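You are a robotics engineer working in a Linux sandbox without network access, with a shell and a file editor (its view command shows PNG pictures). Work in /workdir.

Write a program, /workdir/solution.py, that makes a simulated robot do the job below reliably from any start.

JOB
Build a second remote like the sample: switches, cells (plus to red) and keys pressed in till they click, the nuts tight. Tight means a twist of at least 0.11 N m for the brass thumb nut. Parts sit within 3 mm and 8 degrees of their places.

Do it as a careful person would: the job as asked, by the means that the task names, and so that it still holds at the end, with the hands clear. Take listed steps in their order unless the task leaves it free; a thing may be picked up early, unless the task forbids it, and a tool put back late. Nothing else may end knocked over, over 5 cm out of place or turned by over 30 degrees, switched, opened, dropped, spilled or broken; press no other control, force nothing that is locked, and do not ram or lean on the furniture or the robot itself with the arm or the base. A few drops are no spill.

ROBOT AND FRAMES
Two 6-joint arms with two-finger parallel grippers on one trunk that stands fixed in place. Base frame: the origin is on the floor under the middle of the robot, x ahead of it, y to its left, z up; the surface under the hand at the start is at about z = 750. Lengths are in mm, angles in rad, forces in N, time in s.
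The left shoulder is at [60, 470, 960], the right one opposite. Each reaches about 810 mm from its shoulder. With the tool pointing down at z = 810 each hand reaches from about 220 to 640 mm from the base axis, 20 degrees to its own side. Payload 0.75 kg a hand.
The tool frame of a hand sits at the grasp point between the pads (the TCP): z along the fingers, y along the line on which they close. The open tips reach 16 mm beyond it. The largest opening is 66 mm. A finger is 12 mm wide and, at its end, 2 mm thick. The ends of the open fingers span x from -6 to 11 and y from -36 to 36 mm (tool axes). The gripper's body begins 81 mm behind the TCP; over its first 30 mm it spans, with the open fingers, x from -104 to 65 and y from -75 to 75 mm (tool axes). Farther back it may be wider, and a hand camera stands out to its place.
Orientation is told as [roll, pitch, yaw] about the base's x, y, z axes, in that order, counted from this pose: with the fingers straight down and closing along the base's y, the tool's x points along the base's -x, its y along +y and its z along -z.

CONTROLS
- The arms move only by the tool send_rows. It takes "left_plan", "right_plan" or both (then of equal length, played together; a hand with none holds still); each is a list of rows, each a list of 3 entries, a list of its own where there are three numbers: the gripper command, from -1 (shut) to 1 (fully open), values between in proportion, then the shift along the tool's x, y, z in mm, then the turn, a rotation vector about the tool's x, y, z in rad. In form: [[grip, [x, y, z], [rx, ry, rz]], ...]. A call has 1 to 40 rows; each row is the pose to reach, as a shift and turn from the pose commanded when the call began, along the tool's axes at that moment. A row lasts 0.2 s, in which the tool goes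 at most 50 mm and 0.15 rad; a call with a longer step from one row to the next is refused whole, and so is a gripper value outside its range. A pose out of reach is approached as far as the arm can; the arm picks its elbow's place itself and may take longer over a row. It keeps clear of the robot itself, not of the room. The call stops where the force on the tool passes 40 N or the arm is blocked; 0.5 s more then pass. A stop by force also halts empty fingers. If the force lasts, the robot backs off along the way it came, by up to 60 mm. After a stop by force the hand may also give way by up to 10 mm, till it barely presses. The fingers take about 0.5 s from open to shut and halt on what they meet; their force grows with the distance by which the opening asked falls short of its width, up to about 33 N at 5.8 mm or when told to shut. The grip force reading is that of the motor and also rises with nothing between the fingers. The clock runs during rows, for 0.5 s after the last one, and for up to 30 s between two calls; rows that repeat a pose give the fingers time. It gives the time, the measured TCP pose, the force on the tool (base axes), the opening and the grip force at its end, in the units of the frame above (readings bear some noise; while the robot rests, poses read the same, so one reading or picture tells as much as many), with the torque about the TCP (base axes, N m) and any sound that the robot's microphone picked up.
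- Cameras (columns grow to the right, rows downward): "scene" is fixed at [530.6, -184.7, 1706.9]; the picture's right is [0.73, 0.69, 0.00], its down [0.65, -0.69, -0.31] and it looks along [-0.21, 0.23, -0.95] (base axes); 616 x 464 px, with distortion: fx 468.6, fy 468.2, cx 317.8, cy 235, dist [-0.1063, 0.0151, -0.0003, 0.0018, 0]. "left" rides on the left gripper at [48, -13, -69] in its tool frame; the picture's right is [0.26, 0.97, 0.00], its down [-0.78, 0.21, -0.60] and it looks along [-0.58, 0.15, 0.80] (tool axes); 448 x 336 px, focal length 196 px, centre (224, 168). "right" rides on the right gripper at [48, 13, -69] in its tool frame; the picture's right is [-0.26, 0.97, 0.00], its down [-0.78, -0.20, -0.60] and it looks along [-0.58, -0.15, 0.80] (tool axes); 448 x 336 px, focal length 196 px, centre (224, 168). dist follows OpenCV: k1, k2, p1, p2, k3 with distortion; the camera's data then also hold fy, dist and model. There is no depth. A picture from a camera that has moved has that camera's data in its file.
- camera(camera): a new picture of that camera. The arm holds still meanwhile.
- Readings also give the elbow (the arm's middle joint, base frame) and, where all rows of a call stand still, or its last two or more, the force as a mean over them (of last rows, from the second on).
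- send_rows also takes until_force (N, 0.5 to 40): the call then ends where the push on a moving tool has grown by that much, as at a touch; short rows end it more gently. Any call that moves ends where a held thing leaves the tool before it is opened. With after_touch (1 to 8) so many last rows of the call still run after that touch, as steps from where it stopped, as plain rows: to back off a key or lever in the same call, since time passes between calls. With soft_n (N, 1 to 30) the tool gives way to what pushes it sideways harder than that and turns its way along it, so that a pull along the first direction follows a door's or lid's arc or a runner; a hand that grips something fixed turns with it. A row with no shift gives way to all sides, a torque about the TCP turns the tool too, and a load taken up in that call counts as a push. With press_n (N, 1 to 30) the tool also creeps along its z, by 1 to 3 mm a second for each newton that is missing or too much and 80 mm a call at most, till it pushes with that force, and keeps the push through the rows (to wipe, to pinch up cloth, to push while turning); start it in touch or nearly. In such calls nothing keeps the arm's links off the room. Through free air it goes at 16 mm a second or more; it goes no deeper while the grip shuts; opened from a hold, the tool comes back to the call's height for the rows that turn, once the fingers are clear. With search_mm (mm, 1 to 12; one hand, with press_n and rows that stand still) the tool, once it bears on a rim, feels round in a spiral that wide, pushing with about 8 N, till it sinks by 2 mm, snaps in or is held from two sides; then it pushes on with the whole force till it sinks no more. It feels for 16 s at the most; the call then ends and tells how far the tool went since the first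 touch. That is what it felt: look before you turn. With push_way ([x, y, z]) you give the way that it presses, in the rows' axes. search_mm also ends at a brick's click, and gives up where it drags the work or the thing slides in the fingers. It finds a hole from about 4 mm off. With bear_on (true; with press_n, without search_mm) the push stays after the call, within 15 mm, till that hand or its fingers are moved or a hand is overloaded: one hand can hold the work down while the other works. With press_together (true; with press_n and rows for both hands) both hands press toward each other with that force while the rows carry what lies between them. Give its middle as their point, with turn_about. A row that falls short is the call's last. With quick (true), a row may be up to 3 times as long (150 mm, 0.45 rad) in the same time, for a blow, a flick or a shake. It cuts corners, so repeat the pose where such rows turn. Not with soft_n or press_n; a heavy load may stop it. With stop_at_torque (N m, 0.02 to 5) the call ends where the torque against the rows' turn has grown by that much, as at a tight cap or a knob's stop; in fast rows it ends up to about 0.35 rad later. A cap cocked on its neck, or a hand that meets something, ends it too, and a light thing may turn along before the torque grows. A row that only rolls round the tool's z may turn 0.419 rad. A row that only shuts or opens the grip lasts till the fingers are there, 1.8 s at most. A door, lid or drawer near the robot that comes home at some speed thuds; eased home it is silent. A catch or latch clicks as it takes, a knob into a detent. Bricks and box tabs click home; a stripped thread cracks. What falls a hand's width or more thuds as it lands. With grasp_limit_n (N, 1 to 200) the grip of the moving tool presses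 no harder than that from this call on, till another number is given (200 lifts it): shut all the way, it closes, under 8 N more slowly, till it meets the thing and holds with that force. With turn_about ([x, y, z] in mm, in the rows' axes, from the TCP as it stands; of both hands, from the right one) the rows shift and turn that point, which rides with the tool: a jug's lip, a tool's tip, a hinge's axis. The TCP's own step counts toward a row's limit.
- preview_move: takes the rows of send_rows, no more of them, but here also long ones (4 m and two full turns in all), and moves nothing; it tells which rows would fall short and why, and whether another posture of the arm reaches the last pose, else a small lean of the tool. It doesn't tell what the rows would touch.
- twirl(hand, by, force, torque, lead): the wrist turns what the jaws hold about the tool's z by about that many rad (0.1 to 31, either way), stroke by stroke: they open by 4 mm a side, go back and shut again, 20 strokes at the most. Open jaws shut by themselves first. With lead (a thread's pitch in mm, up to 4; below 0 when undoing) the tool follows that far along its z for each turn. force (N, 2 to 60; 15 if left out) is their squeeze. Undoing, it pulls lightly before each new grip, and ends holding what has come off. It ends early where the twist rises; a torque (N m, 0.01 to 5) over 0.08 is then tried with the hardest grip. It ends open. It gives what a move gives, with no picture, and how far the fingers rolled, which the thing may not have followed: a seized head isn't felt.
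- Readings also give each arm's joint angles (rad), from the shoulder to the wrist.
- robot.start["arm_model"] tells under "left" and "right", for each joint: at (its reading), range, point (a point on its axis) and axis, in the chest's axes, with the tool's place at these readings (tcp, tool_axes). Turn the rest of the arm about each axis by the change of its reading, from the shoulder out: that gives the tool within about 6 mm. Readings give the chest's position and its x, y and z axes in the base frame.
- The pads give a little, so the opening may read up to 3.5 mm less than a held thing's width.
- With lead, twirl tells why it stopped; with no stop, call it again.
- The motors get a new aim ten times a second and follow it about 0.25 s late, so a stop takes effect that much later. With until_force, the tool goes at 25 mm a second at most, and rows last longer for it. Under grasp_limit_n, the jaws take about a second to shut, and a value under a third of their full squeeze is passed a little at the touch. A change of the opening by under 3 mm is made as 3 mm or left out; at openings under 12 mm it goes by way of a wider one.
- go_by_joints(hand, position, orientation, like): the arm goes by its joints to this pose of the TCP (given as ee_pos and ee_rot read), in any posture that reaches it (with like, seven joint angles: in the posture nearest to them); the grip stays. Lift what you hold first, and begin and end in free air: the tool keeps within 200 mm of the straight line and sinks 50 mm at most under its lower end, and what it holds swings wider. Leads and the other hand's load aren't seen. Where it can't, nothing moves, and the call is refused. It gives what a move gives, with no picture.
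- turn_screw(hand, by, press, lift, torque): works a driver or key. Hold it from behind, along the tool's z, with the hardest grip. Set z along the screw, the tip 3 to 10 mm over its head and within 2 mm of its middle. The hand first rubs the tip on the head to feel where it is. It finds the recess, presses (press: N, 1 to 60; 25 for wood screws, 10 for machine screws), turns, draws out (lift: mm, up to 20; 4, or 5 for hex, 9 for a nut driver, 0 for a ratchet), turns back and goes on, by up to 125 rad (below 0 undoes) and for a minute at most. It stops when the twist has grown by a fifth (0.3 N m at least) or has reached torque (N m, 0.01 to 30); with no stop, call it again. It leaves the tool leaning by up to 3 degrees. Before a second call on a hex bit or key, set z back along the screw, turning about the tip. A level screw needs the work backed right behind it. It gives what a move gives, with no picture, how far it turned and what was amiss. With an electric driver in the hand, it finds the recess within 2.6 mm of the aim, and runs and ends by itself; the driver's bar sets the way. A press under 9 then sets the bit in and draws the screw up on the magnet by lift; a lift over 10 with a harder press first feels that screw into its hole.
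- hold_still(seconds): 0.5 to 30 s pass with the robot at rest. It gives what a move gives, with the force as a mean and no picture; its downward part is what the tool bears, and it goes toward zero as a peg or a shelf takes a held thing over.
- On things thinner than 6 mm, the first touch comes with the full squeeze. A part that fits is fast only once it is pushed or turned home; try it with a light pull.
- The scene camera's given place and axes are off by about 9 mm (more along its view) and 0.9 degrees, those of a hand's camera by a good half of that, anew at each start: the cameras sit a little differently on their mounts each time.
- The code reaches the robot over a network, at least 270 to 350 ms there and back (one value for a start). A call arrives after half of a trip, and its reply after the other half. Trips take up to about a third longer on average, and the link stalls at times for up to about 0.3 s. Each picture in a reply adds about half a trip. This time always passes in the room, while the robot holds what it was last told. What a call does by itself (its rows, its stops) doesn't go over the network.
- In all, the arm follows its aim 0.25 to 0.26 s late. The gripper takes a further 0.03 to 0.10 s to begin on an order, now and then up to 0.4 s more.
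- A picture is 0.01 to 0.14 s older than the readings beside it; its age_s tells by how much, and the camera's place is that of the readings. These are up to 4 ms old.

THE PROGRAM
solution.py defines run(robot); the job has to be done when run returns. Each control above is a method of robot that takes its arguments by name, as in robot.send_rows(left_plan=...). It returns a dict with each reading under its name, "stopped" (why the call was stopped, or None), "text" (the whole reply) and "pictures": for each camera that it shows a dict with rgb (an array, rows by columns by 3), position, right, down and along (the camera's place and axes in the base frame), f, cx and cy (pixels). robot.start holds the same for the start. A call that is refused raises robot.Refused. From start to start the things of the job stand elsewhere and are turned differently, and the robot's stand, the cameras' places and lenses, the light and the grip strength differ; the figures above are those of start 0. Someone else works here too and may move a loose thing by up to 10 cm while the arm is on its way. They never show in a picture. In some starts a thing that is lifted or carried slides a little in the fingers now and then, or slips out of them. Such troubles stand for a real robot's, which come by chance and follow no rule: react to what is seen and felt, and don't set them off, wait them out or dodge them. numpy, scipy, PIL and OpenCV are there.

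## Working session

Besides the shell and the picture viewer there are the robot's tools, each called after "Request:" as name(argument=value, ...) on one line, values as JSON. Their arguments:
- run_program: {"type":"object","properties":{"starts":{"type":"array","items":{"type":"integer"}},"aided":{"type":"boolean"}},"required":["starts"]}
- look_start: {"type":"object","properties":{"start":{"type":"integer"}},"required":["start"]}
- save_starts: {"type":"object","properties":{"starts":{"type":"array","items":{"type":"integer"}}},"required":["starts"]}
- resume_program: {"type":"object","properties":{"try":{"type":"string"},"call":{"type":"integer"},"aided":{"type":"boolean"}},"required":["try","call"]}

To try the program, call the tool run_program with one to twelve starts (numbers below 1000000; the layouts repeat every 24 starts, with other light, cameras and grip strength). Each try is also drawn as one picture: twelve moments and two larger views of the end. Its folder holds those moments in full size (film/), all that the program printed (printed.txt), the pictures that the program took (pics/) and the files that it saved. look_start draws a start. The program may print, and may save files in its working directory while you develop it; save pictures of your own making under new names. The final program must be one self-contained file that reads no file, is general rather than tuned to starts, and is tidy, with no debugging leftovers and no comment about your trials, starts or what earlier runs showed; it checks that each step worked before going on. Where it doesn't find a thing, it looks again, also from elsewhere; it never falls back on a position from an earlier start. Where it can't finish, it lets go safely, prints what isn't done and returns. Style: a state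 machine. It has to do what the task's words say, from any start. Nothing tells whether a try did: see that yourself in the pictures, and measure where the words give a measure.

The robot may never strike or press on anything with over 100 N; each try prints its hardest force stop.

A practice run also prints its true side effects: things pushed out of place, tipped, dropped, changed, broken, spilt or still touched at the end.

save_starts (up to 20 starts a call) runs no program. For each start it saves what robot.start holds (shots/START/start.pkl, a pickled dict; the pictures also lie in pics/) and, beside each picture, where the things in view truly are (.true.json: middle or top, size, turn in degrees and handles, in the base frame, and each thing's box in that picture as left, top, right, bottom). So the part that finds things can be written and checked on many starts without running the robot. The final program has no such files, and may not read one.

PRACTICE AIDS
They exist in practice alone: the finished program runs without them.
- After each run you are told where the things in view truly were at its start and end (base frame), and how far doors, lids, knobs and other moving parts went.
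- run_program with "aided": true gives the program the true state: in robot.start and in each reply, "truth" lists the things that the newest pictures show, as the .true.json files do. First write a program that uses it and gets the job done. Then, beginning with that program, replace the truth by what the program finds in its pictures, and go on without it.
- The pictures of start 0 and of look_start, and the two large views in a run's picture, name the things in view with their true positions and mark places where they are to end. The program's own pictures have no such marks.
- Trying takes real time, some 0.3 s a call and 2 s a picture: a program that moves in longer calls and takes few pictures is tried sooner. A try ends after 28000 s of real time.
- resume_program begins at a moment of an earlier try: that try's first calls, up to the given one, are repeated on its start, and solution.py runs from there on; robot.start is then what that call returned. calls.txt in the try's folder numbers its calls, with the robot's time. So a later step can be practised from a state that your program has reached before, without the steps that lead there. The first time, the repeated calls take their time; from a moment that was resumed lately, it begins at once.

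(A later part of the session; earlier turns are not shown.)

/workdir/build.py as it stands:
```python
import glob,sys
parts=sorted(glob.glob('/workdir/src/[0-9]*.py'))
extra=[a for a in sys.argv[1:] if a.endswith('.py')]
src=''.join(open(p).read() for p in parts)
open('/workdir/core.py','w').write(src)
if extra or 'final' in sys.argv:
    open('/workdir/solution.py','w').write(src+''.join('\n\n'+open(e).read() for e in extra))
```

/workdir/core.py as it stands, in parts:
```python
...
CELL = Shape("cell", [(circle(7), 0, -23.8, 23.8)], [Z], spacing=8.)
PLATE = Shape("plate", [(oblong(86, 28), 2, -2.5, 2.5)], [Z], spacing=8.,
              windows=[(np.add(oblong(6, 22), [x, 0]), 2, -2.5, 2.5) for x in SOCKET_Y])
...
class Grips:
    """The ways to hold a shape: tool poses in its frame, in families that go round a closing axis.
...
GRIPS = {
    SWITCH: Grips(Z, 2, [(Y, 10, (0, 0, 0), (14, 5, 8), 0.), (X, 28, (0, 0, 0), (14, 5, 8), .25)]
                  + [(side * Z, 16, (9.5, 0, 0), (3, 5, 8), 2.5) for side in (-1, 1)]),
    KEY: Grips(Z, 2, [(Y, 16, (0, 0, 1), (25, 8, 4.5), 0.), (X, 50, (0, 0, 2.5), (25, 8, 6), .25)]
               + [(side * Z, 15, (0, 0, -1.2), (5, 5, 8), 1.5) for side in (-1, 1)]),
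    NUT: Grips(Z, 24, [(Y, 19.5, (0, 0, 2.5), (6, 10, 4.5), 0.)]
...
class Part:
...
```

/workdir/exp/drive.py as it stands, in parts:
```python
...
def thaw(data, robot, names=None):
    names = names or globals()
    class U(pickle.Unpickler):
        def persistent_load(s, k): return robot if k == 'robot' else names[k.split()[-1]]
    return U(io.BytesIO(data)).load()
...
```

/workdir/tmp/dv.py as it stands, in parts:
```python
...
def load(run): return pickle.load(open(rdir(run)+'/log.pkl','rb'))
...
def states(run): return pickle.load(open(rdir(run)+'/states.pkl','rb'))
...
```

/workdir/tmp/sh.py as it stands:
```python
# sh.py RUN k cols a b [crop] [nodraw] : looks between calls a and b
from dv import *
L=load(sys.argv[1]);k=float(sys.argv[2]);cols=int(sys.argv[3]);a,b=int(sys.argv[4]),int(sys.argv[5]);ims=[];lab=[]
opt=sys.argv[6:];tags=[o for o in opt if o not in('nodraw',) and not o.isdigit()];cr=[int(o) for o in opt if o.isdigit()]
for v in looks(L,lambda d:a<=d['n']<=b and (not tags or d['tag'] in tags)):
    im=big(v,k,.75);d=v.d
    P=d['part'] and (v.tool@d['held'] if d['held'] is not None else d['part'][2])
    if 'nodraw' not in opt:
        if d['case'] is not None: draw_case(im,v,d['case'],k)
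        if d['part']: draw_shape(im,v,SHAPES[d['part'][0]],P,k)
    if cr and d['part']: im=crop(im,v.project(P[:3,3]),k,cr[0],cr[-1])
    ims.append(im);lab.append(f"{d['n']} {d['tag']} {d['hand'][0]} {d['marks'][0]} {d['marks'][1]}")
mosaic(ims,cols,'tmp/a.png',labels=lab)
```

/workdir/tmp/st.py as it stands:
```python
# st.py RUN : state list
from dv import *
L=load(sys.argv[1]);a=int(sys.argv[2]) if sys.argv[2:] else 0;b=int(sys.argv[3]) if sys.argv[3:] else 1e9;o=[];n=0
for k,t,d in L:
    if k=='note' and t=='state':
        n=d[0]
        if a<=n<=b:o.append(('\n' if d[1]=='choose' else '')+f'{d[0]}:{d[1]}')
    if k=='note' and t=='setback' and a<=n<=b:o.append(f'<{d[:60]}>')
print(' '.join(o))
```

```bash
cd /workdir; cat src/70_plan.py; python3 tmp/st.py 030_start1203 500 600 | tail -40
```

```text
# ---------------------------------------------------------------------------- planning grips

class Grips:
    """The ways to hold a shape: tool poses in its frame, in families that go round a closing axis.

    Each way is (closing axis, width, middle of the faces, their half sizes, cost), and each depth is
    (how far the tips go beyond that middle, as a share of the half size, cost). The likes are the
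    turns that leave the shape looking the same.
    """
    ANGLES = np.arange(72) * np.pi / 36

    def __init__(self, axis, order, ways, depths=((.2, 0.), (-.15, .15), (-.45, .6)), play=9.):
        self.play = play                        # how much wider than the part the fingers open, given room
        self.likes = frame(axes=spin(np.outer(np.arange(order) * 2 * np.pi / order, axis)))
        tools, widths, costs = [], [], []
        for (closing, width, middle, half, cost), (depth, extra) in itertools.product(ways, depths):
            first = np.roll(np.abs(closing), 1)
            along = np.outer(np.cos(self.ANGLES), first) + np.outer(np.sin(self.ANGLES), np.cross(closing, first))
            axes = np.stack([np.cross(closing, along), np.tile(closing, (72, 1)), along], -1)
            tips = middle + depth * along / np.abs(along / half).max(1, keepdims=True)
            tools.append(frame(tips - axes @ TIP, axes))
            widths += [width] * 72
            costs += [cost + extra] * 72
        self.tools, self.widths, self.costs = np.concatenate(tools), np.array(widths, float), np.array(costs)

    def rate(self, hands, relief, poses, play, margin, lean_cost):
        """For each hand, pose and grip: its cost, and the like in which it is cheapest."""
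        turned = poses[:, None] @ self.likes
        down = -turned[:, :, 2, :3] @ self.tools[:, :3, 2].T
        level = np.abs(turned[:, :, 2, :3] @ self.tools[:, :3, 1].T)
        pose, like, grip = np.nonzero((down > .62) & (level < .75))
        costs = np.full((len(hands),) + down.shape, np.inf, np.float32)
        for first in range(0, len(pose), 4000):
            index = pose[first:first + 4000], like[first:first + 4000], grip[first:first + 4000]
            tools = turned[index[:2]] @ self.tools[index[2]]
            room = relief.room(tools, np.minimum(self.widths[index[2]] + play, WIDEST), margin)
            cost = np.where(room > 0, lean_cost * (1 - down[index]) + level[index], np.inf)
            for number, hand in enumerate(hands):
                costs[(number,) + index] = cost + hand.strain(tools)
        return costs.min(2), costs.argmin(2)


GRIPS = {
    SWITCH: Grips(Z, 2, [(Y, 10, (0, 0, 0), (14, 5, 8), 0.), (X, 28, (0, 0, 0), (14, 5, 8), .25)]
                  + [(side * Z, 16, (9.5, 0, 0), (3, 5, 8), 2.5) for side in (-1, 1)]),
    KEY: Grips(Z, 2, [(Y, 16, (0, 0, 1), (25, 8, 4.5), 0.), (X, 50, (0, 0, 2.5), (25, 8, 6), .25)]
               + [(side * Z, 15, (0, 0, -1.2), (5, 5, 8), 1.5) for side in (-1, 1)]),
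    NUT: Grips(Z, 24, [(Y, 19.5, (0, 0, 2.5), (6, 10, 4.5), 0.)]
               + [(side * Z, 14, (0, 0, 0), (5, 5, 7), 2.5) for side in (-1, 1)]),
    CELL: Grips(X, 12, [(Y, 14, (0, 0, 0), (6, 7, 7), 0.)]
                + [(side * X, 50, (0, 0, 0), (6, 7, 7), 4.) for side in (-1, 1)], ((.4, 0.), (.25, .3)), 5.),
    PLATE: Grips(Z, 1, [(side * Y, 56, (x, 0, -1.5), (6, 28, 5), abs(x) / 70)
                        for side in (-1, 1) for x in (-75, -52, -16, 0, 16, 52, 75)], ((.2, 0.), (-.3, .3))),
}
POST_GRIPS = Grips(Z, 24, [(Y, 12, (0, 0, 0), (6, 6, 4), 0.)])
TIGHT_PLAY = 4.5
STEEPEST_FIT = .89                              # the cosine of the tool's greatest lean at a seat


def rest_poses(shape, relief):
    """Poses at free spots of the board in which a part may be put down, to be taken anew."""
    spots = box(np.arange(-80, 81, 10), np.arange(-390, 391, 10), [0])
    offsets, radius = (box([0], (-64, -22, 22, 64), [0]), 32) if shape is PLATE else ([0 * X], int(shape.radius))
    free = [(relief.gaps(spots[:, None] + offsets, radius + margin) > -.5).all(1) for margin in (6, 14, 24)]
    liking = np.where(free[0], np.sum(free, 0) - np.abs(spots[:, :2]) @ [.002, .001], 0)
    chosen = []
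    while liking.max() > 0 and len(chosen) < 12:
        chosen.append(spots[liking.argmax()])
        liking[np.linalg.norm(spots - chosen[-1], axis=1) < 55] = 0
    turns = spin(np.arange(16)[:, None] * np.pi / 8 * Z)
    axes = {NUT: turns[:1], PLATE: turns[4:5], CELL: turns}.get(shape, turns[:8])
    if shape in (SWITCH, KEY, NUT):
        axes = np.concatenate([axes, turns @ shape.rests[1]])
    return dropped(shape, frame(np.reshape(chosen, (-1, 1, 3)), axes).reshape(-1, 4, 4))


class Plan:
    """The next move of a part: which hand takes it how, and in which pose it lets go of it.

    The seat is the number of the seat that this move reaches, or None if the part is put down on the way.
    """

    def __init__(self, hand, grip, width, play, goal, seat):
        self.hand, self.grip, self.width, self.play = hand, grip, width, play
        self.goal, self.seat = goal, seat


def plan_move(shape, pose, seats, hands, relief):
    """The first move of the cheapest way to bring a part to one of the seats, or None if there is no way."""
    grips = GRIPS[shape]
    wide, wide_like = grips.rate(hands, relief, pose[None], grips.play, 2, 2.)
    tight, tight_like = grips.rate(hands, relief, pose[None], TIGHT_PLAY, 1, 2.)
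    taking = np.minimum(wide, tight + .8)[:, 0] + grips.costs
    fitting, seat_like = grips.rate(hands, relief, seats, TIGHT_PLAY, 0, 12.)
    fitting[..., np.abs(grips.tools[:, 2, 2]) < STEEPEST_FIT] = np.inf
    onward = seating = fitting.min(1)
    if (taking + seating).min() > 1.6 and len(rests := rest_poses(shape, relief)):
        resting, rest_like = grips.rate(hands, relief, rests, grips.play, 3, 2.)
        families = resting.reshape(len(hands), len(rests), -1, 72)
        drops = np.arange(-4, 5) if shape in (SWITCH, KEY, NUT) else np.zeros(1, int)
        putting = np.array([np.roll(families, -drop, -1).reshape(resting.shape) + .04 * drop ** 2 for drop in drops])
        for _ in range(3):
            worth = (resting + grips.costs + onward[:, None]).min((0, 2))
            staging = putting.min(0) + worth[:, None] + 1.2
            onward = np.minimum(seating, staging.min(1))
    total = taking + onward
    if not np.isfinite(total.min()):
        return None
    hand, grip = np.unravel_index(total.argmin(), total.shape)
    is_wide = wide[hand, 0, grip] <= tight[hand, 0, grip] + .8
    held = grips.likes[(wide_like if is_wide else tight_like)[hand, 0, grip]] @ grips.tools[grip]
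    seat = fitting[hand, :, grip].argmin() if onward[hand, grip] == seating[hand, grip] else None
    if seat is not None:
        goal = seats[seat] @ grips.likes[seat_like[hand, seat, grip]] @ grips.tools[grip] @ inverse(held)
    else:
        rest = staging[hand, :, grip].argmin()
        near = grip - grip % 72 + (grip + drops[putting[:, hand, rest, grip].argmin()]) % 72
        tool = rests[rest] @ grips.likes[rest_like[hand, rest, near]] @ grips.tools[near]
        goal = dropped(shape, tool @ inverse(held))
    return Plan(hands[hand], held, grips.widths[grip], grips.play if is_wide else TIGHT_PLAY, goal, seat)


def plan_rest(shape, held, hand, opening, relief):
    """The pose in which to put down a part that lies like this in the hand, or None if there is no room."""
    poses = (rest_poses(shape, relief)[:, None] @ GRIPS[shape].likes).reshape(-1, 4, 4)
    tools = poses @ inverse(held)
    poses, tools = poses[tools[:, 2, 2] < -.6], tools[tools[:, 2, 2] < -.6]
    cost = (hand.strain(tools) + 2 * tools[:, 2, 2] + .3 * np.minimum(hand.effort(tools), 9)
            + np.maximum(-relief.room(tools, opening, 3), 0))
    return poses[cost.argmin()] if np.isfinite(cost.min(initial=np.inf)) else None


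def plan_drag(grips, handles, case, goal, hands, relief):
    """How to draw the case to a goal by one of its handles: the hand, its pose on the case and the grip's width."""
    costs, likes = grips.rate(hands, relief, case @ handles, grips.play, 1, 6.)
    held = handles[:, None] @ grips.likes[likes] @ grips.tools
    costs = costs + grips.costs + [hand.strain(goal @ tools) for hand, tools in zip(hands, held)]
    if not np.isfinite(costs.min()):
        raise Setback("no hand can draw the case along")
    hand, handle, grip = np.unravel_index(costs.argmin(), costs.shape)
    return hands[hand], held[hand, handle, grip], grips.widths[grip]


def squeezed(found, planned):
    """How a part lies in the fingers once they have shut: centred on them and square to them."""
    held = frame(found[:3, 3], spin(spin_of(found[:3, :3] @ planned[:3, :3].T)[1] * Y) @ planned[:3, :3])
    held[1, 3] = planned[1, 3]
    return held


def nearest_like(shape, pose):
    likes = GRIPS[shape].likes
    return likes[(likes[:, :3, :3] * pose[:3, :3]).sum((1, 2)).argmax()]
505:put_down 513:inspect 518:take 526:bring 528:aim 530:tilt_in 537:release 540:confirm 540:poke 548:record 
548:choose 548:make_room <make_room: no hand can take and fit the orange cell> 548:recover 550:survey 
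568:choose 568:make_room <make_room: no hand can take and fit the orange cell> 568:recover 568:survey 
584:choose 584:make_room <make_room: no hand can take and fit the orange cell> 584:recover 584:survey
```

```bash
cd /workdir; cat > exp/cfg_a.py <<'E'
RESUME = ('030_start1203', 548)
Part.hinders = False
def STOP(job, state, n): return job.setbacks > 7 or n > 80 or job.todo[0][0] is PLATE
E
python3 build.py exp/drive.py exp/cfg_a.py; python3 -c "import solution"
```

```text
(no output)
```

Request:
resume_program(try="030_start1203", call=548)

```text
start 1203: the program ran to its end; ended at 1329 s after 2 calls; force stops 0; side effects: none; picture: runs/031_start1203/film.png
truly, at the start (base frame, mm): clear key plate middle [534.0, 30.0, 770.0], turned -90.0 degrees; key switch middle [607.0, 227.0, 755.0], turned 171.0 degrees; key switch middle [373.0, 164.0, 764.0], turned 154.0 degrees; key switch middle [487.0, 377.0, 764.0], turned 113.0 degrees; key switch middle [374.0, 281.0, 764.0], turned 179.0 degrees; key switch middle [368.0, 464.0, 764.0], turned 178.0 degrees; key switch middle [379.0, 370.0, 764.0], turned -159.0 degrees; key switch middle [430.0, 377.0, 764.0], turned 175.0 degrees; key switch middle [395.0, 509.0, 764.0], turned 173.0 degrees; orange cell middle [539.0, -115.0, 766.0], turned -90.0 degrees; orange cell middle [491.0, -115.0, 766.0], turned -90.0 degrees; brass thumb nut middle [591.0, -160.0, 757.0], turned -125.0 degrees; brass thumb nut middle [381.0, -76.0, 766.0], turned 85.0 degrees; blue rocker key middle [399.0, 72.0, 768.0], turned 33.0 degrees; red rocker key middle [451.0, 93.0, 768.0], turned -170.0 degrees; green rocker key middle [439.0, -89.0, 768.0], turned 71.0 degrees
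truly, at the end (base frame, mm): clear key plate middle [534.0, 30.0, 770.0], turned -90.0 degrees; key switch middle [511.0, 275.0, 778.0], turned 88.0 degrees; key switch middle [510.0, 241.0, 778.0], turned -91.0 degrees; key switch middle [512.0, 309.0, 778.0], turned -92.0 degrees; key switch middle [509.0, 207.0, 778.0], turned -92.0 degrees; key switch middle [476.0, 242.0, 778.0], turned -92.0 degrees; key switch middle [475.0, 208.0, 778.0], turned -92.0 degrees; orange cell middle [472.0, -87.0, 766.0], turned -114.0 degrees; brass thumb nut middle [591.0, -160.0, 757.0], turned -125.0 degrees; brass thumb nut middle [380.0, -76.0, 766.0], turned 85.0 degrees; blue rocker key middle [399.0, 71.0, 768.0], turned 33.0 degrees; red rocker key middle [451.0, 93.0, 768.0], turned -170.0 degrees; green rocker key middle [437.0, -86.0, 768.0], turned 68.0 degrees; black rocker key middle [387.0, 223.0, 768.0], turned -18.0 degrees; remote case middle [478.0, 259.0, 781.0], turned -92.0 degrees; remote project board middle [474.0, 250.0, 759.0], turned -90.0 degrees
Traceback (most recent call last):
  File "solution.py", line 2538, in run
    state = job.step(state)
  File "solution.py", line 1854, in step
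    return state()
  File "solution.py", line 2072, in survey
    plans = survey_plan(self.hands, spots, 3, 185, self.chance)
  File "solution.py", line 1331, in survey_plan
    seen = np.concatenate([hand.sees(tools, spots) for hand, tools in options])
                           ~~~~~~~~~^^^^^^^^^^^^^^
  File "solution.py", line 1271, in sees
    view = self.blinkered(self.robot.start["pictures"][self.name], np.eye(4), WIDEST)
                          ~~~~~~~~~~~~~~~~~~~~~~~~~~~~^^^^^^^^^^^
KeyError: 'left'
```

```bash
cd /workdir; cat > exp/cfg_a.py <<'E'
RESUME = ('030_start1203', 548)
Part.hinders = False
def patch(job, state):
    job.robot.start = pickle.load(open('/workdir/runs/030_start1203/log.pkl', 'rb'))[0][2]
    job.failed = None; job.setbacks = 0
    st = [c for c in pickle.load(open('/workdir/runs/030_start1203/states.pkl', 'rb')) if c[0] == 548 and c[1] == 'choose'][0]
    job.__dict__.update(thaw(st[2], job.robot).__dict__)
    return job.choose
def STOP(job, state, n): return job.setbacks > 7 or n > 80 or job.todo[0][0] is PLATE
E
python3 build.py exp/drive.py exp/cfg_a.py; python3 -c "import solution"
```

```text
(no output)
```

Request:
resume_program(try="030_start1203", call=548)

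```text
start 1203: the program ran to its end; ended at 1459 s after 54 calls; force stops 0; side effects: none; picture: runs/032_start1203/film.png
truly, at the start (base frame, mm): clear key plate middle [534.0, 30.0, 770.0], turned -90.0 degrees; key switch middle [607.0, 227.0, 755.0], turned 171.0 degrees; key switch middle [373.0, 164.0, 764.0], turned 154.0 degrees; key switch middle [487.0, 377.0, 764.0], turned 113.0 degrees; key switch middle [374.0, 281.0, 764.0], turned 179.0 degrees; key switch middle [368.0, 464.0, 764.0], turned 178.0 degrees; key switch middle [379.0, 370.0, 764.0], turned -159.0 degrees; key switch middle [430.0, 377.0, 764.0], turned 175.0 degrees; key switch middle [395.0, 509.0, 764.0], turned 173.0 degrees; orange cell middle [539.0, -115.0, 766.0], turned -90.0 degrees; orange cell middle [491.0, -115.0, 766.0], turned -90.0 degrees; brass thumb nut middle [591.0, -160.0, 757.0], turned -125.0 degrees; brass thumb nut middle [381.0, -76.0, 766.0], turned 85.0 degrees; blue rocker key middle [399.0, 72.0, 768.0], turned 33.0 degrees; red rocker key middle [451.0, 93.0, 768.0], turned -170.0 degrees; green rocker key middle [439.0, -89.0, 768.0], turned 71.0 degrees
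truly, at the end (base frame, mm): clear key plate middle [534.0, 30.0, 770.0], turned -90.0 degrees; key switch middle [513.0, 276.0, 778.0], turned 87.0 degrees; key switch middle [511.0, 242.0, 778.0], turned -92.0 degrees; key switch middle [480.0, 312.0, 778.0], turned -93.0 degrees; key switch middle [514.0, 310.0, 778.0], turned -92.0 degrees; key switch middle [477.0, 244.0, 778.0], turned -92.0 degrees; key switch middle [479.0, 278.0, 778.0], turned -93.0 degrees; orange cell middle [441.0, 296.0, 777.0], turned -91.0 degrees; orange cell middle [439.0, 228.0, 777.0], turned -92.0 degrees; brass thumb nut middle [591.0, -160.0, 757.0], turned -125.0 degrees; brass thumb nut middle [380.0, -76.0, 766.0], turned 85.0 degrees; blue rocker key middle [399.0, 71.0, 768.0], turned 33.0 degrees; red rocker key middle [451.0, 93.0, 768.0], turned -170.0 degrees; green rocker key middle [437.0, -86.0, 768.0], turned 67.0 degrees; black rocker key middle [387.0, 223.0, 768.0], turned -18.0 degrees; remote case middle [479.0, 261.0, 781.0], turned -92.0 degrees
```

```bash
cd /workdir; python3 tmp/st.py 032_start1203 | tail -20; python3 tmp/sh.py 032_start1203 1 4 0 60 | tail
```

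```text
548:choose 549:inspect 553:take 561:put_down 568:inspect 573:take 584:bring 586:aim 588:tilt_in 591:release 594:confirm 594:poke 602:record 
602:chooseTraceback (most recent call last):
  File "/workdir/tmp/sh.py", line 13, in <module>
    mosaic(ims,cols,'tmp/a.png',labels=lab)
    ~~~~~~^^^^^^^^^^^^^^^^^^^^^^^^^^^^^^^^^
  File "/workdir/tmp/mos.py", line 12, in mosaic
    H=max(i.shape[0] for i in o);W=max(i.shape[1] for i in o)
ValueError: max() iterable argument is empty
```

```bash
cd /workdir; python3 tmp/sh.py 032_start1203 1 4 540 610 | tail
```

```text
(no output)
```

View /workdir/tmp/a.png

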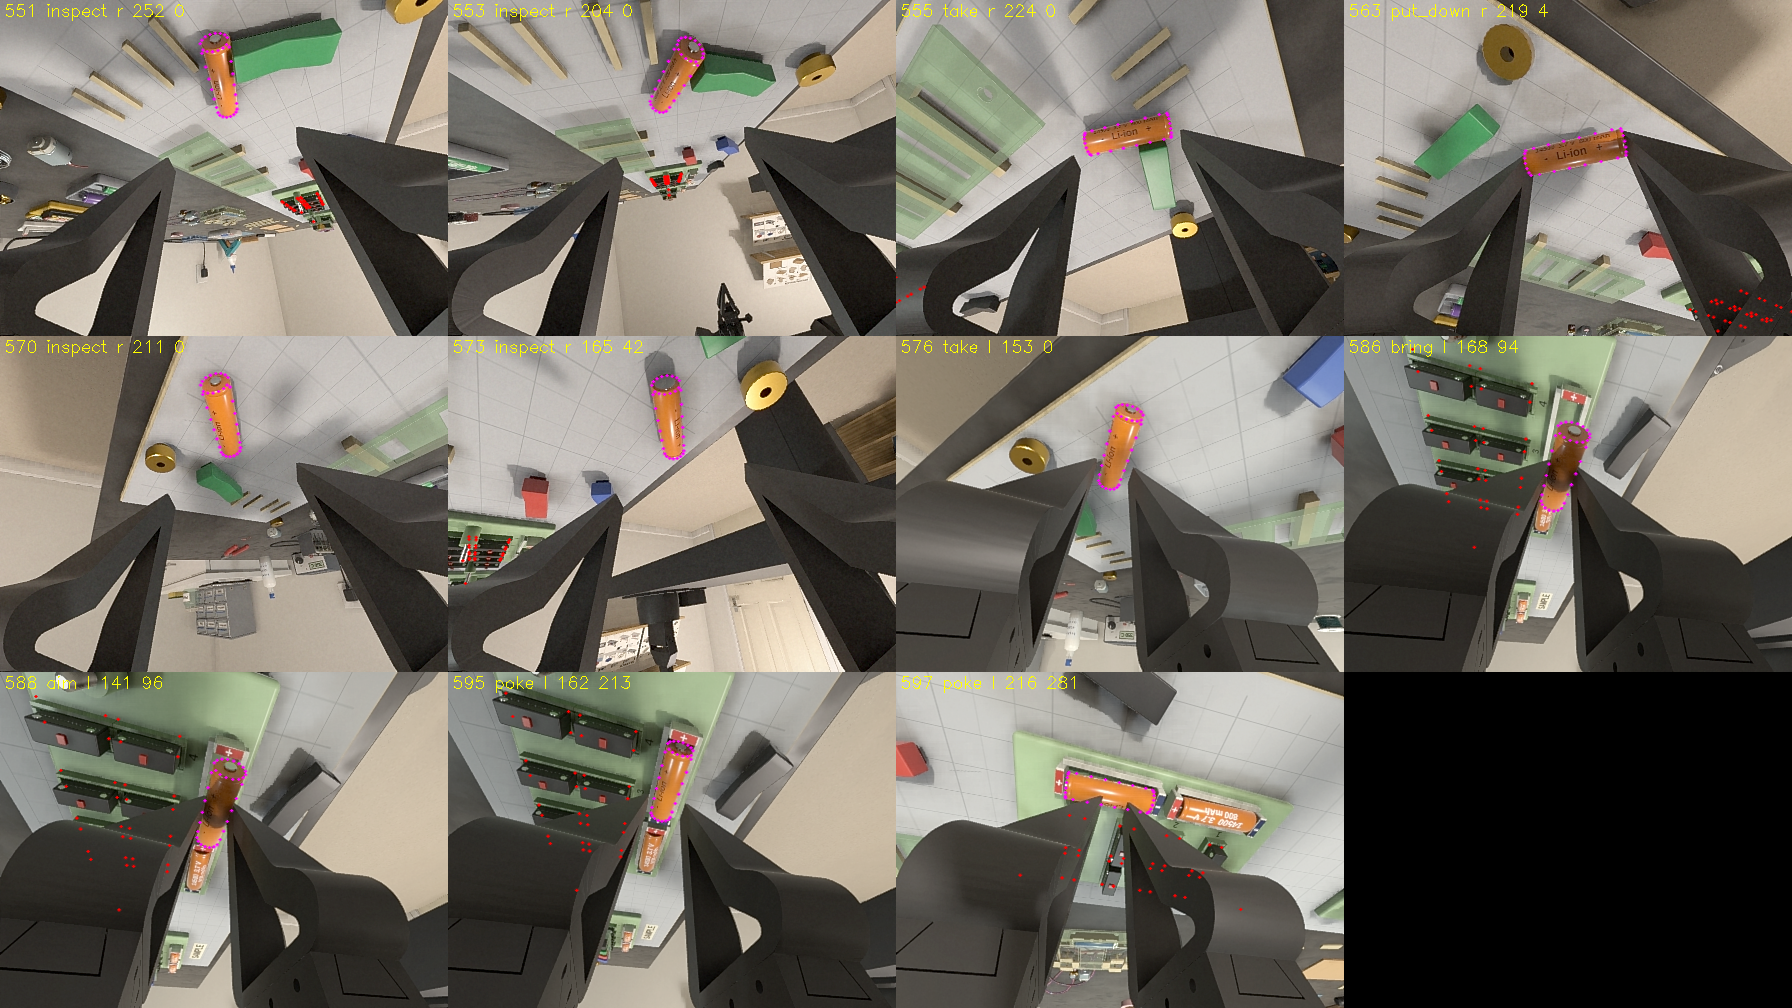

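```bash
cd /workdir; cat >> exp/cfg_a.py <<'E'
GRIPS[CELL] = Grips(X, 12, [(Y, 14, (0, 0, 0), (6, 7, 7), 0.)], ((.4, 0.), (.25, .3)), 5.)
E
python3 build.py exp/drive.py exp/cfg_a.py; python3 -c "import solution"
```

```text
(no output)
```

Request:
resume_program(try="030_start1203", call=548)

```text
start 1203: the program ran to its end; ended at 1567 s after 97 calls; force stops 0; side effects: none; picture: runs/033_start1203/film.png
truly, at the start (base frame, mm): clear key plate middle [534.0, 30.0, 770.0], turned -90.0 degrees; key switch middle [607.0, 227.0, 755.0], turned 171.0 degrees; key switch middle [373.0, 164.0, 764.0], turned 154.0 degrees; key switch middle [487.0, 377.0, 764.0], turned 113.0 degrees; key switch middle [374.0, 281.0, 764.0], turned 179.0 degrees; key switch middle [368.0, 464.0, 764.0], turned 178.0 degrees; key switch middle [379.0, 370.0, 764.0], turned -159.0 degrees; key switch middle [430.0, 377.0, 764.0], turned 175.0 degrees; key switch middle [395.0, 509.0, 764.0], turned 173.0 degrees; orange cell middle [539.0, -115.0, 766.0], turned -90.0 degrees; orange cell middle [491.0, -115.0, 766.0], turned -90.0 degrees; brass thumb nut middle [591.0, -160.0, 757.0], turned -125.0 degrees; brass thumb nut middle [381.0, -76.0, 766.0], turned 85.0 degrees; blue rocker key middle [399.0, 72.0, 768.0], turned 33.0 degrees; red rocker key middle [451.0, 93.0, 768.0], turned -170.0 degrees; green rocker key middle [439.0, -89.0, 768.0], turned 71.0 degrees
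truly, at the end (base frame, mm): clear key plate middle [534.0, 30.0, 770.0], turned -90.0 degrees; key switch middle [513.0, 281.0, 778.0], turned 86.0 degrees; key switch middle [511.0, 247.0, 778.0], turned -93.0 degrees; key switch middle [481.0, 316.0, 778.0], turned -94.0 degrees; key switch middle [515.0, 315.0, 778.0], turned -93.0 degrees; key switch middle [477.0, 249.0, 778.0], turned -93.0 degrees; key switch middle [479.0, 283.0, 778.0], turned -94.0 degrees; orange cell middle [442.0, 302.0, 777.0], turned -92.0 degrees; orange cell middle [438.0, 234.0, 776.0], turned -92.0 degrees; brass thumb nut middle [591.0, -160.0, 757.0], turned -125.0 degrees; brass thumb nut middle [380.0, -76.0, 766.0], turned 85.0 degrees; blue rocker key middle [399.0, 71.0, 768.0], turned 33.0 degrees; red rocker key middle [451.0, 93.0, 768.0], turned -170.0 degrees; green rocker key middle [443.0, -2.0, 768.0], turned -180.0 degrees; black rocker key middle [387.0, 223.0, 768.0], turned -18.0 degrees; remote case middle [479.0, 265.0, 781.0], turned -93.0 degrees
truly, parts that move: spare motor shaft turns from 0 (shut) to 360 (open) degrees: -0 at the start, -0 to -0 on the way, -0 at the end
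[548] make_room: no hand can take and fit the orange cell
```

```bash
cd /workdir; python3 tmp/st.py 033_start1203 | tail -20
```

```text
548:choose 548:make_room <make_room: no hand can take and fit the orange cell> 548:recover 550:survey 
568:choose 568:inspect 572:take 578:put_down 585:inspect 
589:choose 589:inspect 593:take 601:put_down 608:inspect 613:take 623:bring 626:aim 628:tilt_in 633:release 636:confirm 636:poke 645:record 
645:choose
```

```bash
cd /workdir; cat src/10_base.py src/20_arm.py
```

```text
"""Builds a second remote like the sample.

Lengths are in mm, angles in rad and forces in N. Poses are 4 x 4 matrices in the frame of the
project board: the origin is the middle of its top, y runs along it and z points up. A step is a
small change of a pose: a shift, then a turn about the pose's own origin, both in board axes.
"""
import itertools
from collections import Counter

import cv2
import numpy as np
from scipy.linalg import block_diag
from scipy.spatial import ConvexHull
from scipy.spatial.distance import cdist
from scipy.spatial.transform import Rotation


# ---------------------------------------------------------------------------- geometry

X, Y, Z = np.eye(3)


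class Setback(Exception):
    """A step did not work."""


def unit(vector):
    return vector / (np.linalg.norm(vector, axis=-1, keepdims=True) + 1e-12)


def spin(vector):
    """The rotation matrices of rotation vectors."""
    vector = np.array(vector, float)
    return Rotation.from_rotvec(vector.reshape(-1, 3)).as_matrix().reshape(vector.shape + (3,))


def spin_of(axes):
    return Rotation.from_matrix(axes).as_rotvec()


def frame(position=(0, 0, 0), axes=np.eye(3)):
    position, axes = np.asarray(position, float), np.asarray(axes, float)
    pose = np.zeros(np.broadcast_shapes(position.shape[:-1], axes.shape[:-2]) + (4, 4))
    pose[..., :3, :3], pose[..., :3, 3], pose[..., 3, 3] = axes, position, 1
    return pose


def inverse(pose):
    axes = np.swapaxes(pose[..., :3, :3], -1, -2)
    return frame(-(axes @ pose[..., :3, 3:])[..., 0], axes)


def carry(pose, points):
    """Points given in the pose's own frame, seen from outside."""
    return np.asarray(points, float) @ np.swapaxes(pose[..., :3, :3], -1, -2) + pose[..., None, :3, 3]


def shifted(pose, shift):
    return frame(pose[..., :3, 3] + shift, pose[..., :3, :3])


def stepped(pose, step):
    return frame(pose[:3, 3] + step[:3], spin(step[3:]) @ pose[:3, :3])


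def step_between(start, end):
    return np.r_[end[:3, 3] - start[:3, 3], spin_of(end[:3, :3] @ start[:3, :3].T)]


def spread(shift, turn):
    """The covariance of a step with these standard deviations."""
    return np.diag(np.r_[np.ones(3) * shift, np.ones(3) * turn] ** 2)


def box(x, y, z):
    return np.array(list(itertools.product(x, y, z)), float)


def drum(radius, low, high, sides=20):
    """The corners of a round piece about the z axis."""
    angles = np.arange(sides) * 2 * np.pi / sides
    return np.array([(radius * np.cos(a), radius * np.sin(a), z) for z in (low, high) for a in angles])


def robust_solve(slopes, offsets, weights, prior, prior_step, scales):
    """The step that best explains the offsets (px), ignoring strays, and its covariance."""
    known = np.linalg.inv(prior)
    step = np.zeros(len(prior))
    for scale in scales:
        trust = weights / (1 + ((offsets - slopes @ step) / scale) ** 2) ** 2 / np.maximum(scale, .6) ** 2
        covariance = np.linalg.inv(slopes.T @ (slopes * trust[:, None]) + known)
        step = covariance @ (slopes.T @ (trust * offsets) + known @ prior_step)
    return step, covariance


# ---------------------------------------------------------------------------- the arms

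POINT_DOWN = np.diag([-1., 1., -1.])
JOINT_LOW = np.array([-1.6, -1.2, .45, -2.0, .35, -2.9])
JOINT_HIGH = np.array([2.0, 1.17, 2.9, 2.0, 2.1, 2.9])
UPPER_ARM, FOREARM, HAND = np.array([59.55, 0, 300]), 300., 200.
TIP = np.array([4.8, 0, 16])                    # middle of the finger tips, in the tool frame
WIDEST = 66.
STIFFNESS = np.array([43, 265, 227, 100, 100, 30]) * 1000.     # of the joints, in N mm per rad


def shoulder(side):
    return np.array([60., 470. * side, 960.])


def chain(side, joints):
    """The joints' points and axes and the tool's pose, in the base frame."""
    turns = spin(np.array([-side * Z, Y, Y, -side * Z, Y, -side * Z]) * joints[:, None])
    links = list(itertools.accumulate(turns, np.matmul))
    elbow = shoulder(side) + links[1] @ UPPER_ARM
    wrist = elbow + FOREARM * links[2][:, 2]
    points = np.array([shoulder(side)] * 2 + [elbow] + [wrist] * 3)
    axes = np.array([-side * Z, links[1][:, 1], links[2][:, 1],
                     -side * links[3][:, 2], links[4][:, 1], -side * links[5][:, 2]])
    return points, axes, frame(wrist + HAND * links[5][:, 2], links[5])


def jacobian(side, joints):
    points, axes, tool = chain(side, joints)
    return np.vstack([np.cross(axes, tool[:3, 3] - points).T, axes.T])


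def joints_at(side, tool):
    """The joint angles for tool poses in the base frame; a stretched elbow where out of reach."""
    wrist = tool[..., :3, 3] - HAND * tool[..., :3, 2] - shoulder(side)
    upper, crook = np.linalg.norm(UPPER_ARM), np.arctan2(UPPER_ARM[0], UPPER_ARM[2])
    bend = np.arccos(np.clip(((wrist ** 2).sum(-1) - upper ** 2 - FOREARM ** 2) / (2 * upper * FOREARM), -1, 1))
    heading = np.arctan2(wrist[..., 1], wrist[..., 0])
    lean = (np.arctan2(np.hypot(wrist[..., 0], wrist[..., 1]), wrist[..., 2]) - crook
            - np.arctan2(FOREARM * np.sin(bend), upper + FOREARM * np.cos(bend)))
    rest = spin(-(lean + bend + crook)[..., None] * Y) @ spin(-heading[..., None] * Z) @ tool[..., :3, :3]
    return np.stack([-side * heading, lean, bend + crook,
                     -side * np.arctan2(rest[..., 1, 2], rest[..., 0, 2]),
                     np.arccos(np.clip(rest[..., 2, 2], -1, 1)),
                     -side * np.arctan2(rest[..., 2, 1], -rest[..., 2, 0])], -1)


def friction_band(side, joints):
    """Where each joint rests from its command: the middle and half the width of that band."""
    lever = -jacobian(side, joints)[2] / 500
    middle = np.array([0, 26.2 * lever[1], 6.2, 15.9 * lever[3], 13.5 * lever[4], -1])
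    half = np.array([3., 6.5 + 14.5 * lever[1], 7.5, 2., 4., 2.5])
    return middle / 1000, half / 1000


class Calibration:
    """A Kalman filter for where the tool truly is on the board, given the joints as read.

    Its state: the board's place and turn in the base frame (4), each joint's offset, sag and
    gain (18), and a remainder that holds only near the posture of the last picture (6).
    """
    REMAINDER = spread(.7, .003)

    def __init__(self, side, board):
        self.side = side
        self.state = np.r_[board, np.zeros(24)]
        board_doubt, joint_doubt = [15, 25, 3, .025], np.r_[[.02] * 3, [.05] * 3, [.01] * 6, [.005] * 6]
        self.covariance = np.diag(np.r_[board_doubt, joint_doubt, np.sqrt(np.diag(self.REMAINDER))] ** 2)
        self.posture = np.full(6, 9.)

    @property
    def board(self):
        return frame(self.state[:3], spin(self.state[3] * Z))

    def terms(self, joints):
        points, axes, tool = chain(self.side, joints)
        lever = np.cross(axes, points - tool[:3, 3] + 110 * tool[:3, 2])[:, 2] / 300
        return np.hstack([np.eye(6), np.diag(lever), np.diag(joints - [.7, 0, 1.7, 0, 1.2, 0])])

    def nearness(self, joints):
        return np.exp(-((joints - self.posture) ** 2).sum() / .3)

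    def tool(self, joints):
        true_joints = joints + self.terms(joints) @ self.state[4:22]
        pose = inverse(self.board) @ chain(self.side, true_joints)[2]
        return stepped(pose, self.nearness(joints) * self.state[22:])

    def rough_joints(self, tool):
        return joints_at(self.side, self.board @ tool) - self.state[4:10]

    def joints(self, tool):
        aim = joints = self.rough_joints(tool)
        for _ in range(3):
            miss = aim - self.rough_joints(self.tool(joints))
            joints = joints + (miss + np.pi) % (2 * np.pi) - np.pi
        return joints

    def expect(self, joints):
        """The tool's pose and its covariance, before a picture is taken."""
        near = self.nearness(joints)
        fade = np.r_[np.ones(22), np.full(6, near)]
        self.state *= fade
        self.covariance *= np.outer(fade, fade)
        self.covariance[22:, 22:] += (1 - near ** 2) * self.REMAINDER + spread(.2, .001)
        self.posture = joints
        tool = self.tool(joints)
        to_board = np.kron(np.eye(2), self.board[:3, :3].T)
        self.slopes = np.c_[-to_board[:, :3], -np.r_[np.cross(Z, tool[:3, 3]), Z],
                            to_board @ jacobian(self.side, joints) @ self.terms(joints), np.eye(6)]
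        return tool, self.slopes @ self.covariance @ self.slopes.T

    def learn(self, step, covariance):
        """Takes in what the picture made of the expected pose."""
        expected = self.slopes @ self.covariance @ self.slopes.T
        gain = self.covariance @ self.slopes.T @ np.linalg.inv(expected)
        self.state += gain @ step
        self.covariance -= gain @ (expected - covariance) @ gain.T


class Arm:
    """Moves one arm, allowing for the sag and the friction of its joints."""

    def __init__(self, robot, name):
        self.robot, self.name = robot, name
        self.side = 1 if name == "left" else -1
        self.calibration = None
        self.grip = WIDEST
        self.heard = ""
        self.load = np.zeros((0, 3))            # the corners of the part that it holds, in the tool frame
        self.take_in(robot.start)
        self.reset_command()
        along = unit(np.array([-.577, .153 * self.side, .802]))
        down = unit(np.cross(along, [.258 * self.side, .966, 0]))
        self.mount = frame([47.8, -12.7 * self.side, -69.6], np.c_[np.cross(down, along), down, along])

    def take_in(self, reply):
        self.reply = reply
        self.heard += str(reply.get("heard", ""))
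        axes = Rotation.from_euler("xyz", reply[self.name + "_ee_rot"]).as_matrix() @ POINT_DOWN
        self.joints = joints_at(self.side, frame(reply[self.name + "_ee_pos"], axes))
        self.opening, self.squeeze = reply[self.name + "_grip_width"], reply[self.name + "_grasp_force"]
        self.force = np.array(reply.get(self.name + "_mean force", reply[self.name + "_ft_force"]))
        self.twist = -axes[:, 2] @ reply[self.name + "_ft_torque"]      # N m against a turn about the tool's z

    @property
    def tool(self):
        return self.calibration.tool(self.joints)

    @property
    def clicked(self):
        """Whether the part that it took last has clicked in, and has not been pulled out again."""
        return self.heard.rfind("snap") > self.heard.rfind("pop")

    def send(self, commands, grips=None, **options):
        """Plays joint commands, one a row, with more rows put in where a step is too long."""
        poses, openings = [], []
        for joints, grip in zip(commands, np.broadcast_to(self.grip if grips is None else grips, len(commands))):
            last = poses[-1] if poses else self.command
            step = step_between(last, chain(self.side, joints)[2])
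            only_rolls = np.linalg.norm(np.r_[step[:3], np.cross(step[3:], last[:3, 2])]) < 1e-6
            most_turn = .41 if only_rolls else .148
            count = 1 + int(max(np.linalg.norm(step[:3]) / 49, np.linalg.norm(step[3:]) / most_turn))
            poses += [stepped(last, step * (k + 1) / count) for k in range(count)]
            openings += [grip] * count
        for first in range(0, len(poses), 40):
            relative = inverse(self.command) @ np.array(poses[first:first + 40])
            rows = [[float(2 * grip / WIDEST - 1), pose[:3, 3].tolist(), spin_of(pose[:3, :3]).tolist()]
                    for pose, grip in zip(relative, openings[first:])]
            self.take_in(self.robot.send_rows(**{self.name + "_plan": rows}, **options))
            self.command, self.grip = poses[first + len(rows) - 1], openings[first + len(rows) - 1]
            if self.reply["stopped"]:
                self.reset_command()
                if "now the measured one" in self.reply["stopped"]:
                    self.command = chain(self.side, self.joints)[2]
                raise Setback(f"the {self.name} arm was {self.reply['stopped']}")
            if "out of reach" in self.reply["text"]:
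                self.reset_command()

    def reset_command(self, share=1.):
        """Shifts the pose believed to be commanded toward the one that the joints' rest points to."""
        resting = chain(self.side, self.joints - friction_band(self.side, self.joints)[0])[2]
        self.command = resting if share == 1 else stepped(self.command, share * step_between(self.command, resting))
        self.trust = 1 if share == 1 else self.trust + 1

    def follow(self, path, grip=None):
        """Draws the joints along a path through free air."""
        self.send(self.leading(path), grip)
        self.reset_command(max(1 / (self.trust + .5), .25))

    def leading(self, path):
        """The commands that draw the joints along a path and then leave them at rest there."""
        commands, lead = [], np.zeros(6)
        for before, joints in zip([self.joints] + list(path), path):
            middle, half = friction_band(self.side, joints)
            lead = np.clip(lead + (joints - before) / .0015, -1, 1)
            commands.append(joints - middle + lead * half)
        return commands + [commands[-1]] * 2 + [path[-1] - middle]

    def line(self, start, goal, pace):
        step = step_between(start, goal)
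        count = 1 + int(max(np.linalg.norm(step[:3]) / pace, np.linalg.norm(step[3:]) / .1))
        return [self.calibration.joints(stepped(start, step * (k + 1) / count)) for k in range(count)]

    def move(self, goal, pace=10., grip=None):
        """Goes straight to a pose, pace mm a row."""
        self.follow(self.line(self.tool, goal, pace), grip)

    def miss(self, goal):
        """How far the load, or else the finger tips, are along each axis from where they would be at the goal."""
        points = self.load if len(self.load) else [TIP]
        return np.abs(carry(goal, points) - carry(self.tool, points)).max(0)

    def settle(self, goal, tolerance):
        """Goes to the pose again till it is near enough, asking a little less each time."""
        for attempt in range(6):
            if (self.miss(goal) < np.multiply(tolerance, 1 + .2 * attempt)).all():
                break
            self.move(goal)

    def set_grip(self, opening, rows=1, **options):
        self.send([joints_at(self.side, self.command)] * rows, opening, **options)

    def lower(self, *goals, pace=2.):
        """Goes straight from pose to pose; what is in the way is pressed lightly, as the joints are soft."""
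        self.send(self.leading([joints for start, goal in zip((self.tool,) + goals, goals)
                                for joints in self.line(start, goal, pace)])[:-1])

    def tip_slopes(self):
        """The finger tips' step for a turn of each joint."""
        slopes = np.kron(np.eye(2), self.calibration.board[:3, :3].T) @ jacobian(self.side, self.joints)
        slopes[:3] += np.cross(slopes[3:].T, self.tool[:3, :3] @ TIP).T
        return slopes

    def pressing(self, force):
        """The command with which the tips press straight down where they are."""
        middle, half = friction_band(self.side, self.joints)
        levers = -self.tip_slopes()[2]
        return self.joints - middle + levers * force / STIFFNESS + .7 * half * np.clip(levers * force / 300, -1, 1)

    def press(self, force, aside=(0, 0)):
        self.send([self.pressing(force) + np.linalg.solve(self.tip_slopes(), np.r_[aside, 0, 0, 0, 0])] * 2)

    def relax(self):
        """Takes all push off the joints, and brings the tool back down if it springs up."""
        pressed = self.tool
        self.send([self.pressing(0)])
        if self.tool[2, 3] > pressed[2, 3] + 4:
            self.reset_command()
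            self.lower(shifted(pressed, 2 * Z))

    def roll(self, turn, pace):
        """Turns the wrist alone, clockwise as seen from behind, pace rad a row at the most."""
        turns = np.linspace(0, turn, 2 + int(abs(turn) / pace))[1:]
        self.send(joints_at(self.side, self.command) - np.outer(turns, self.side * np.eye(6)[5]))
```

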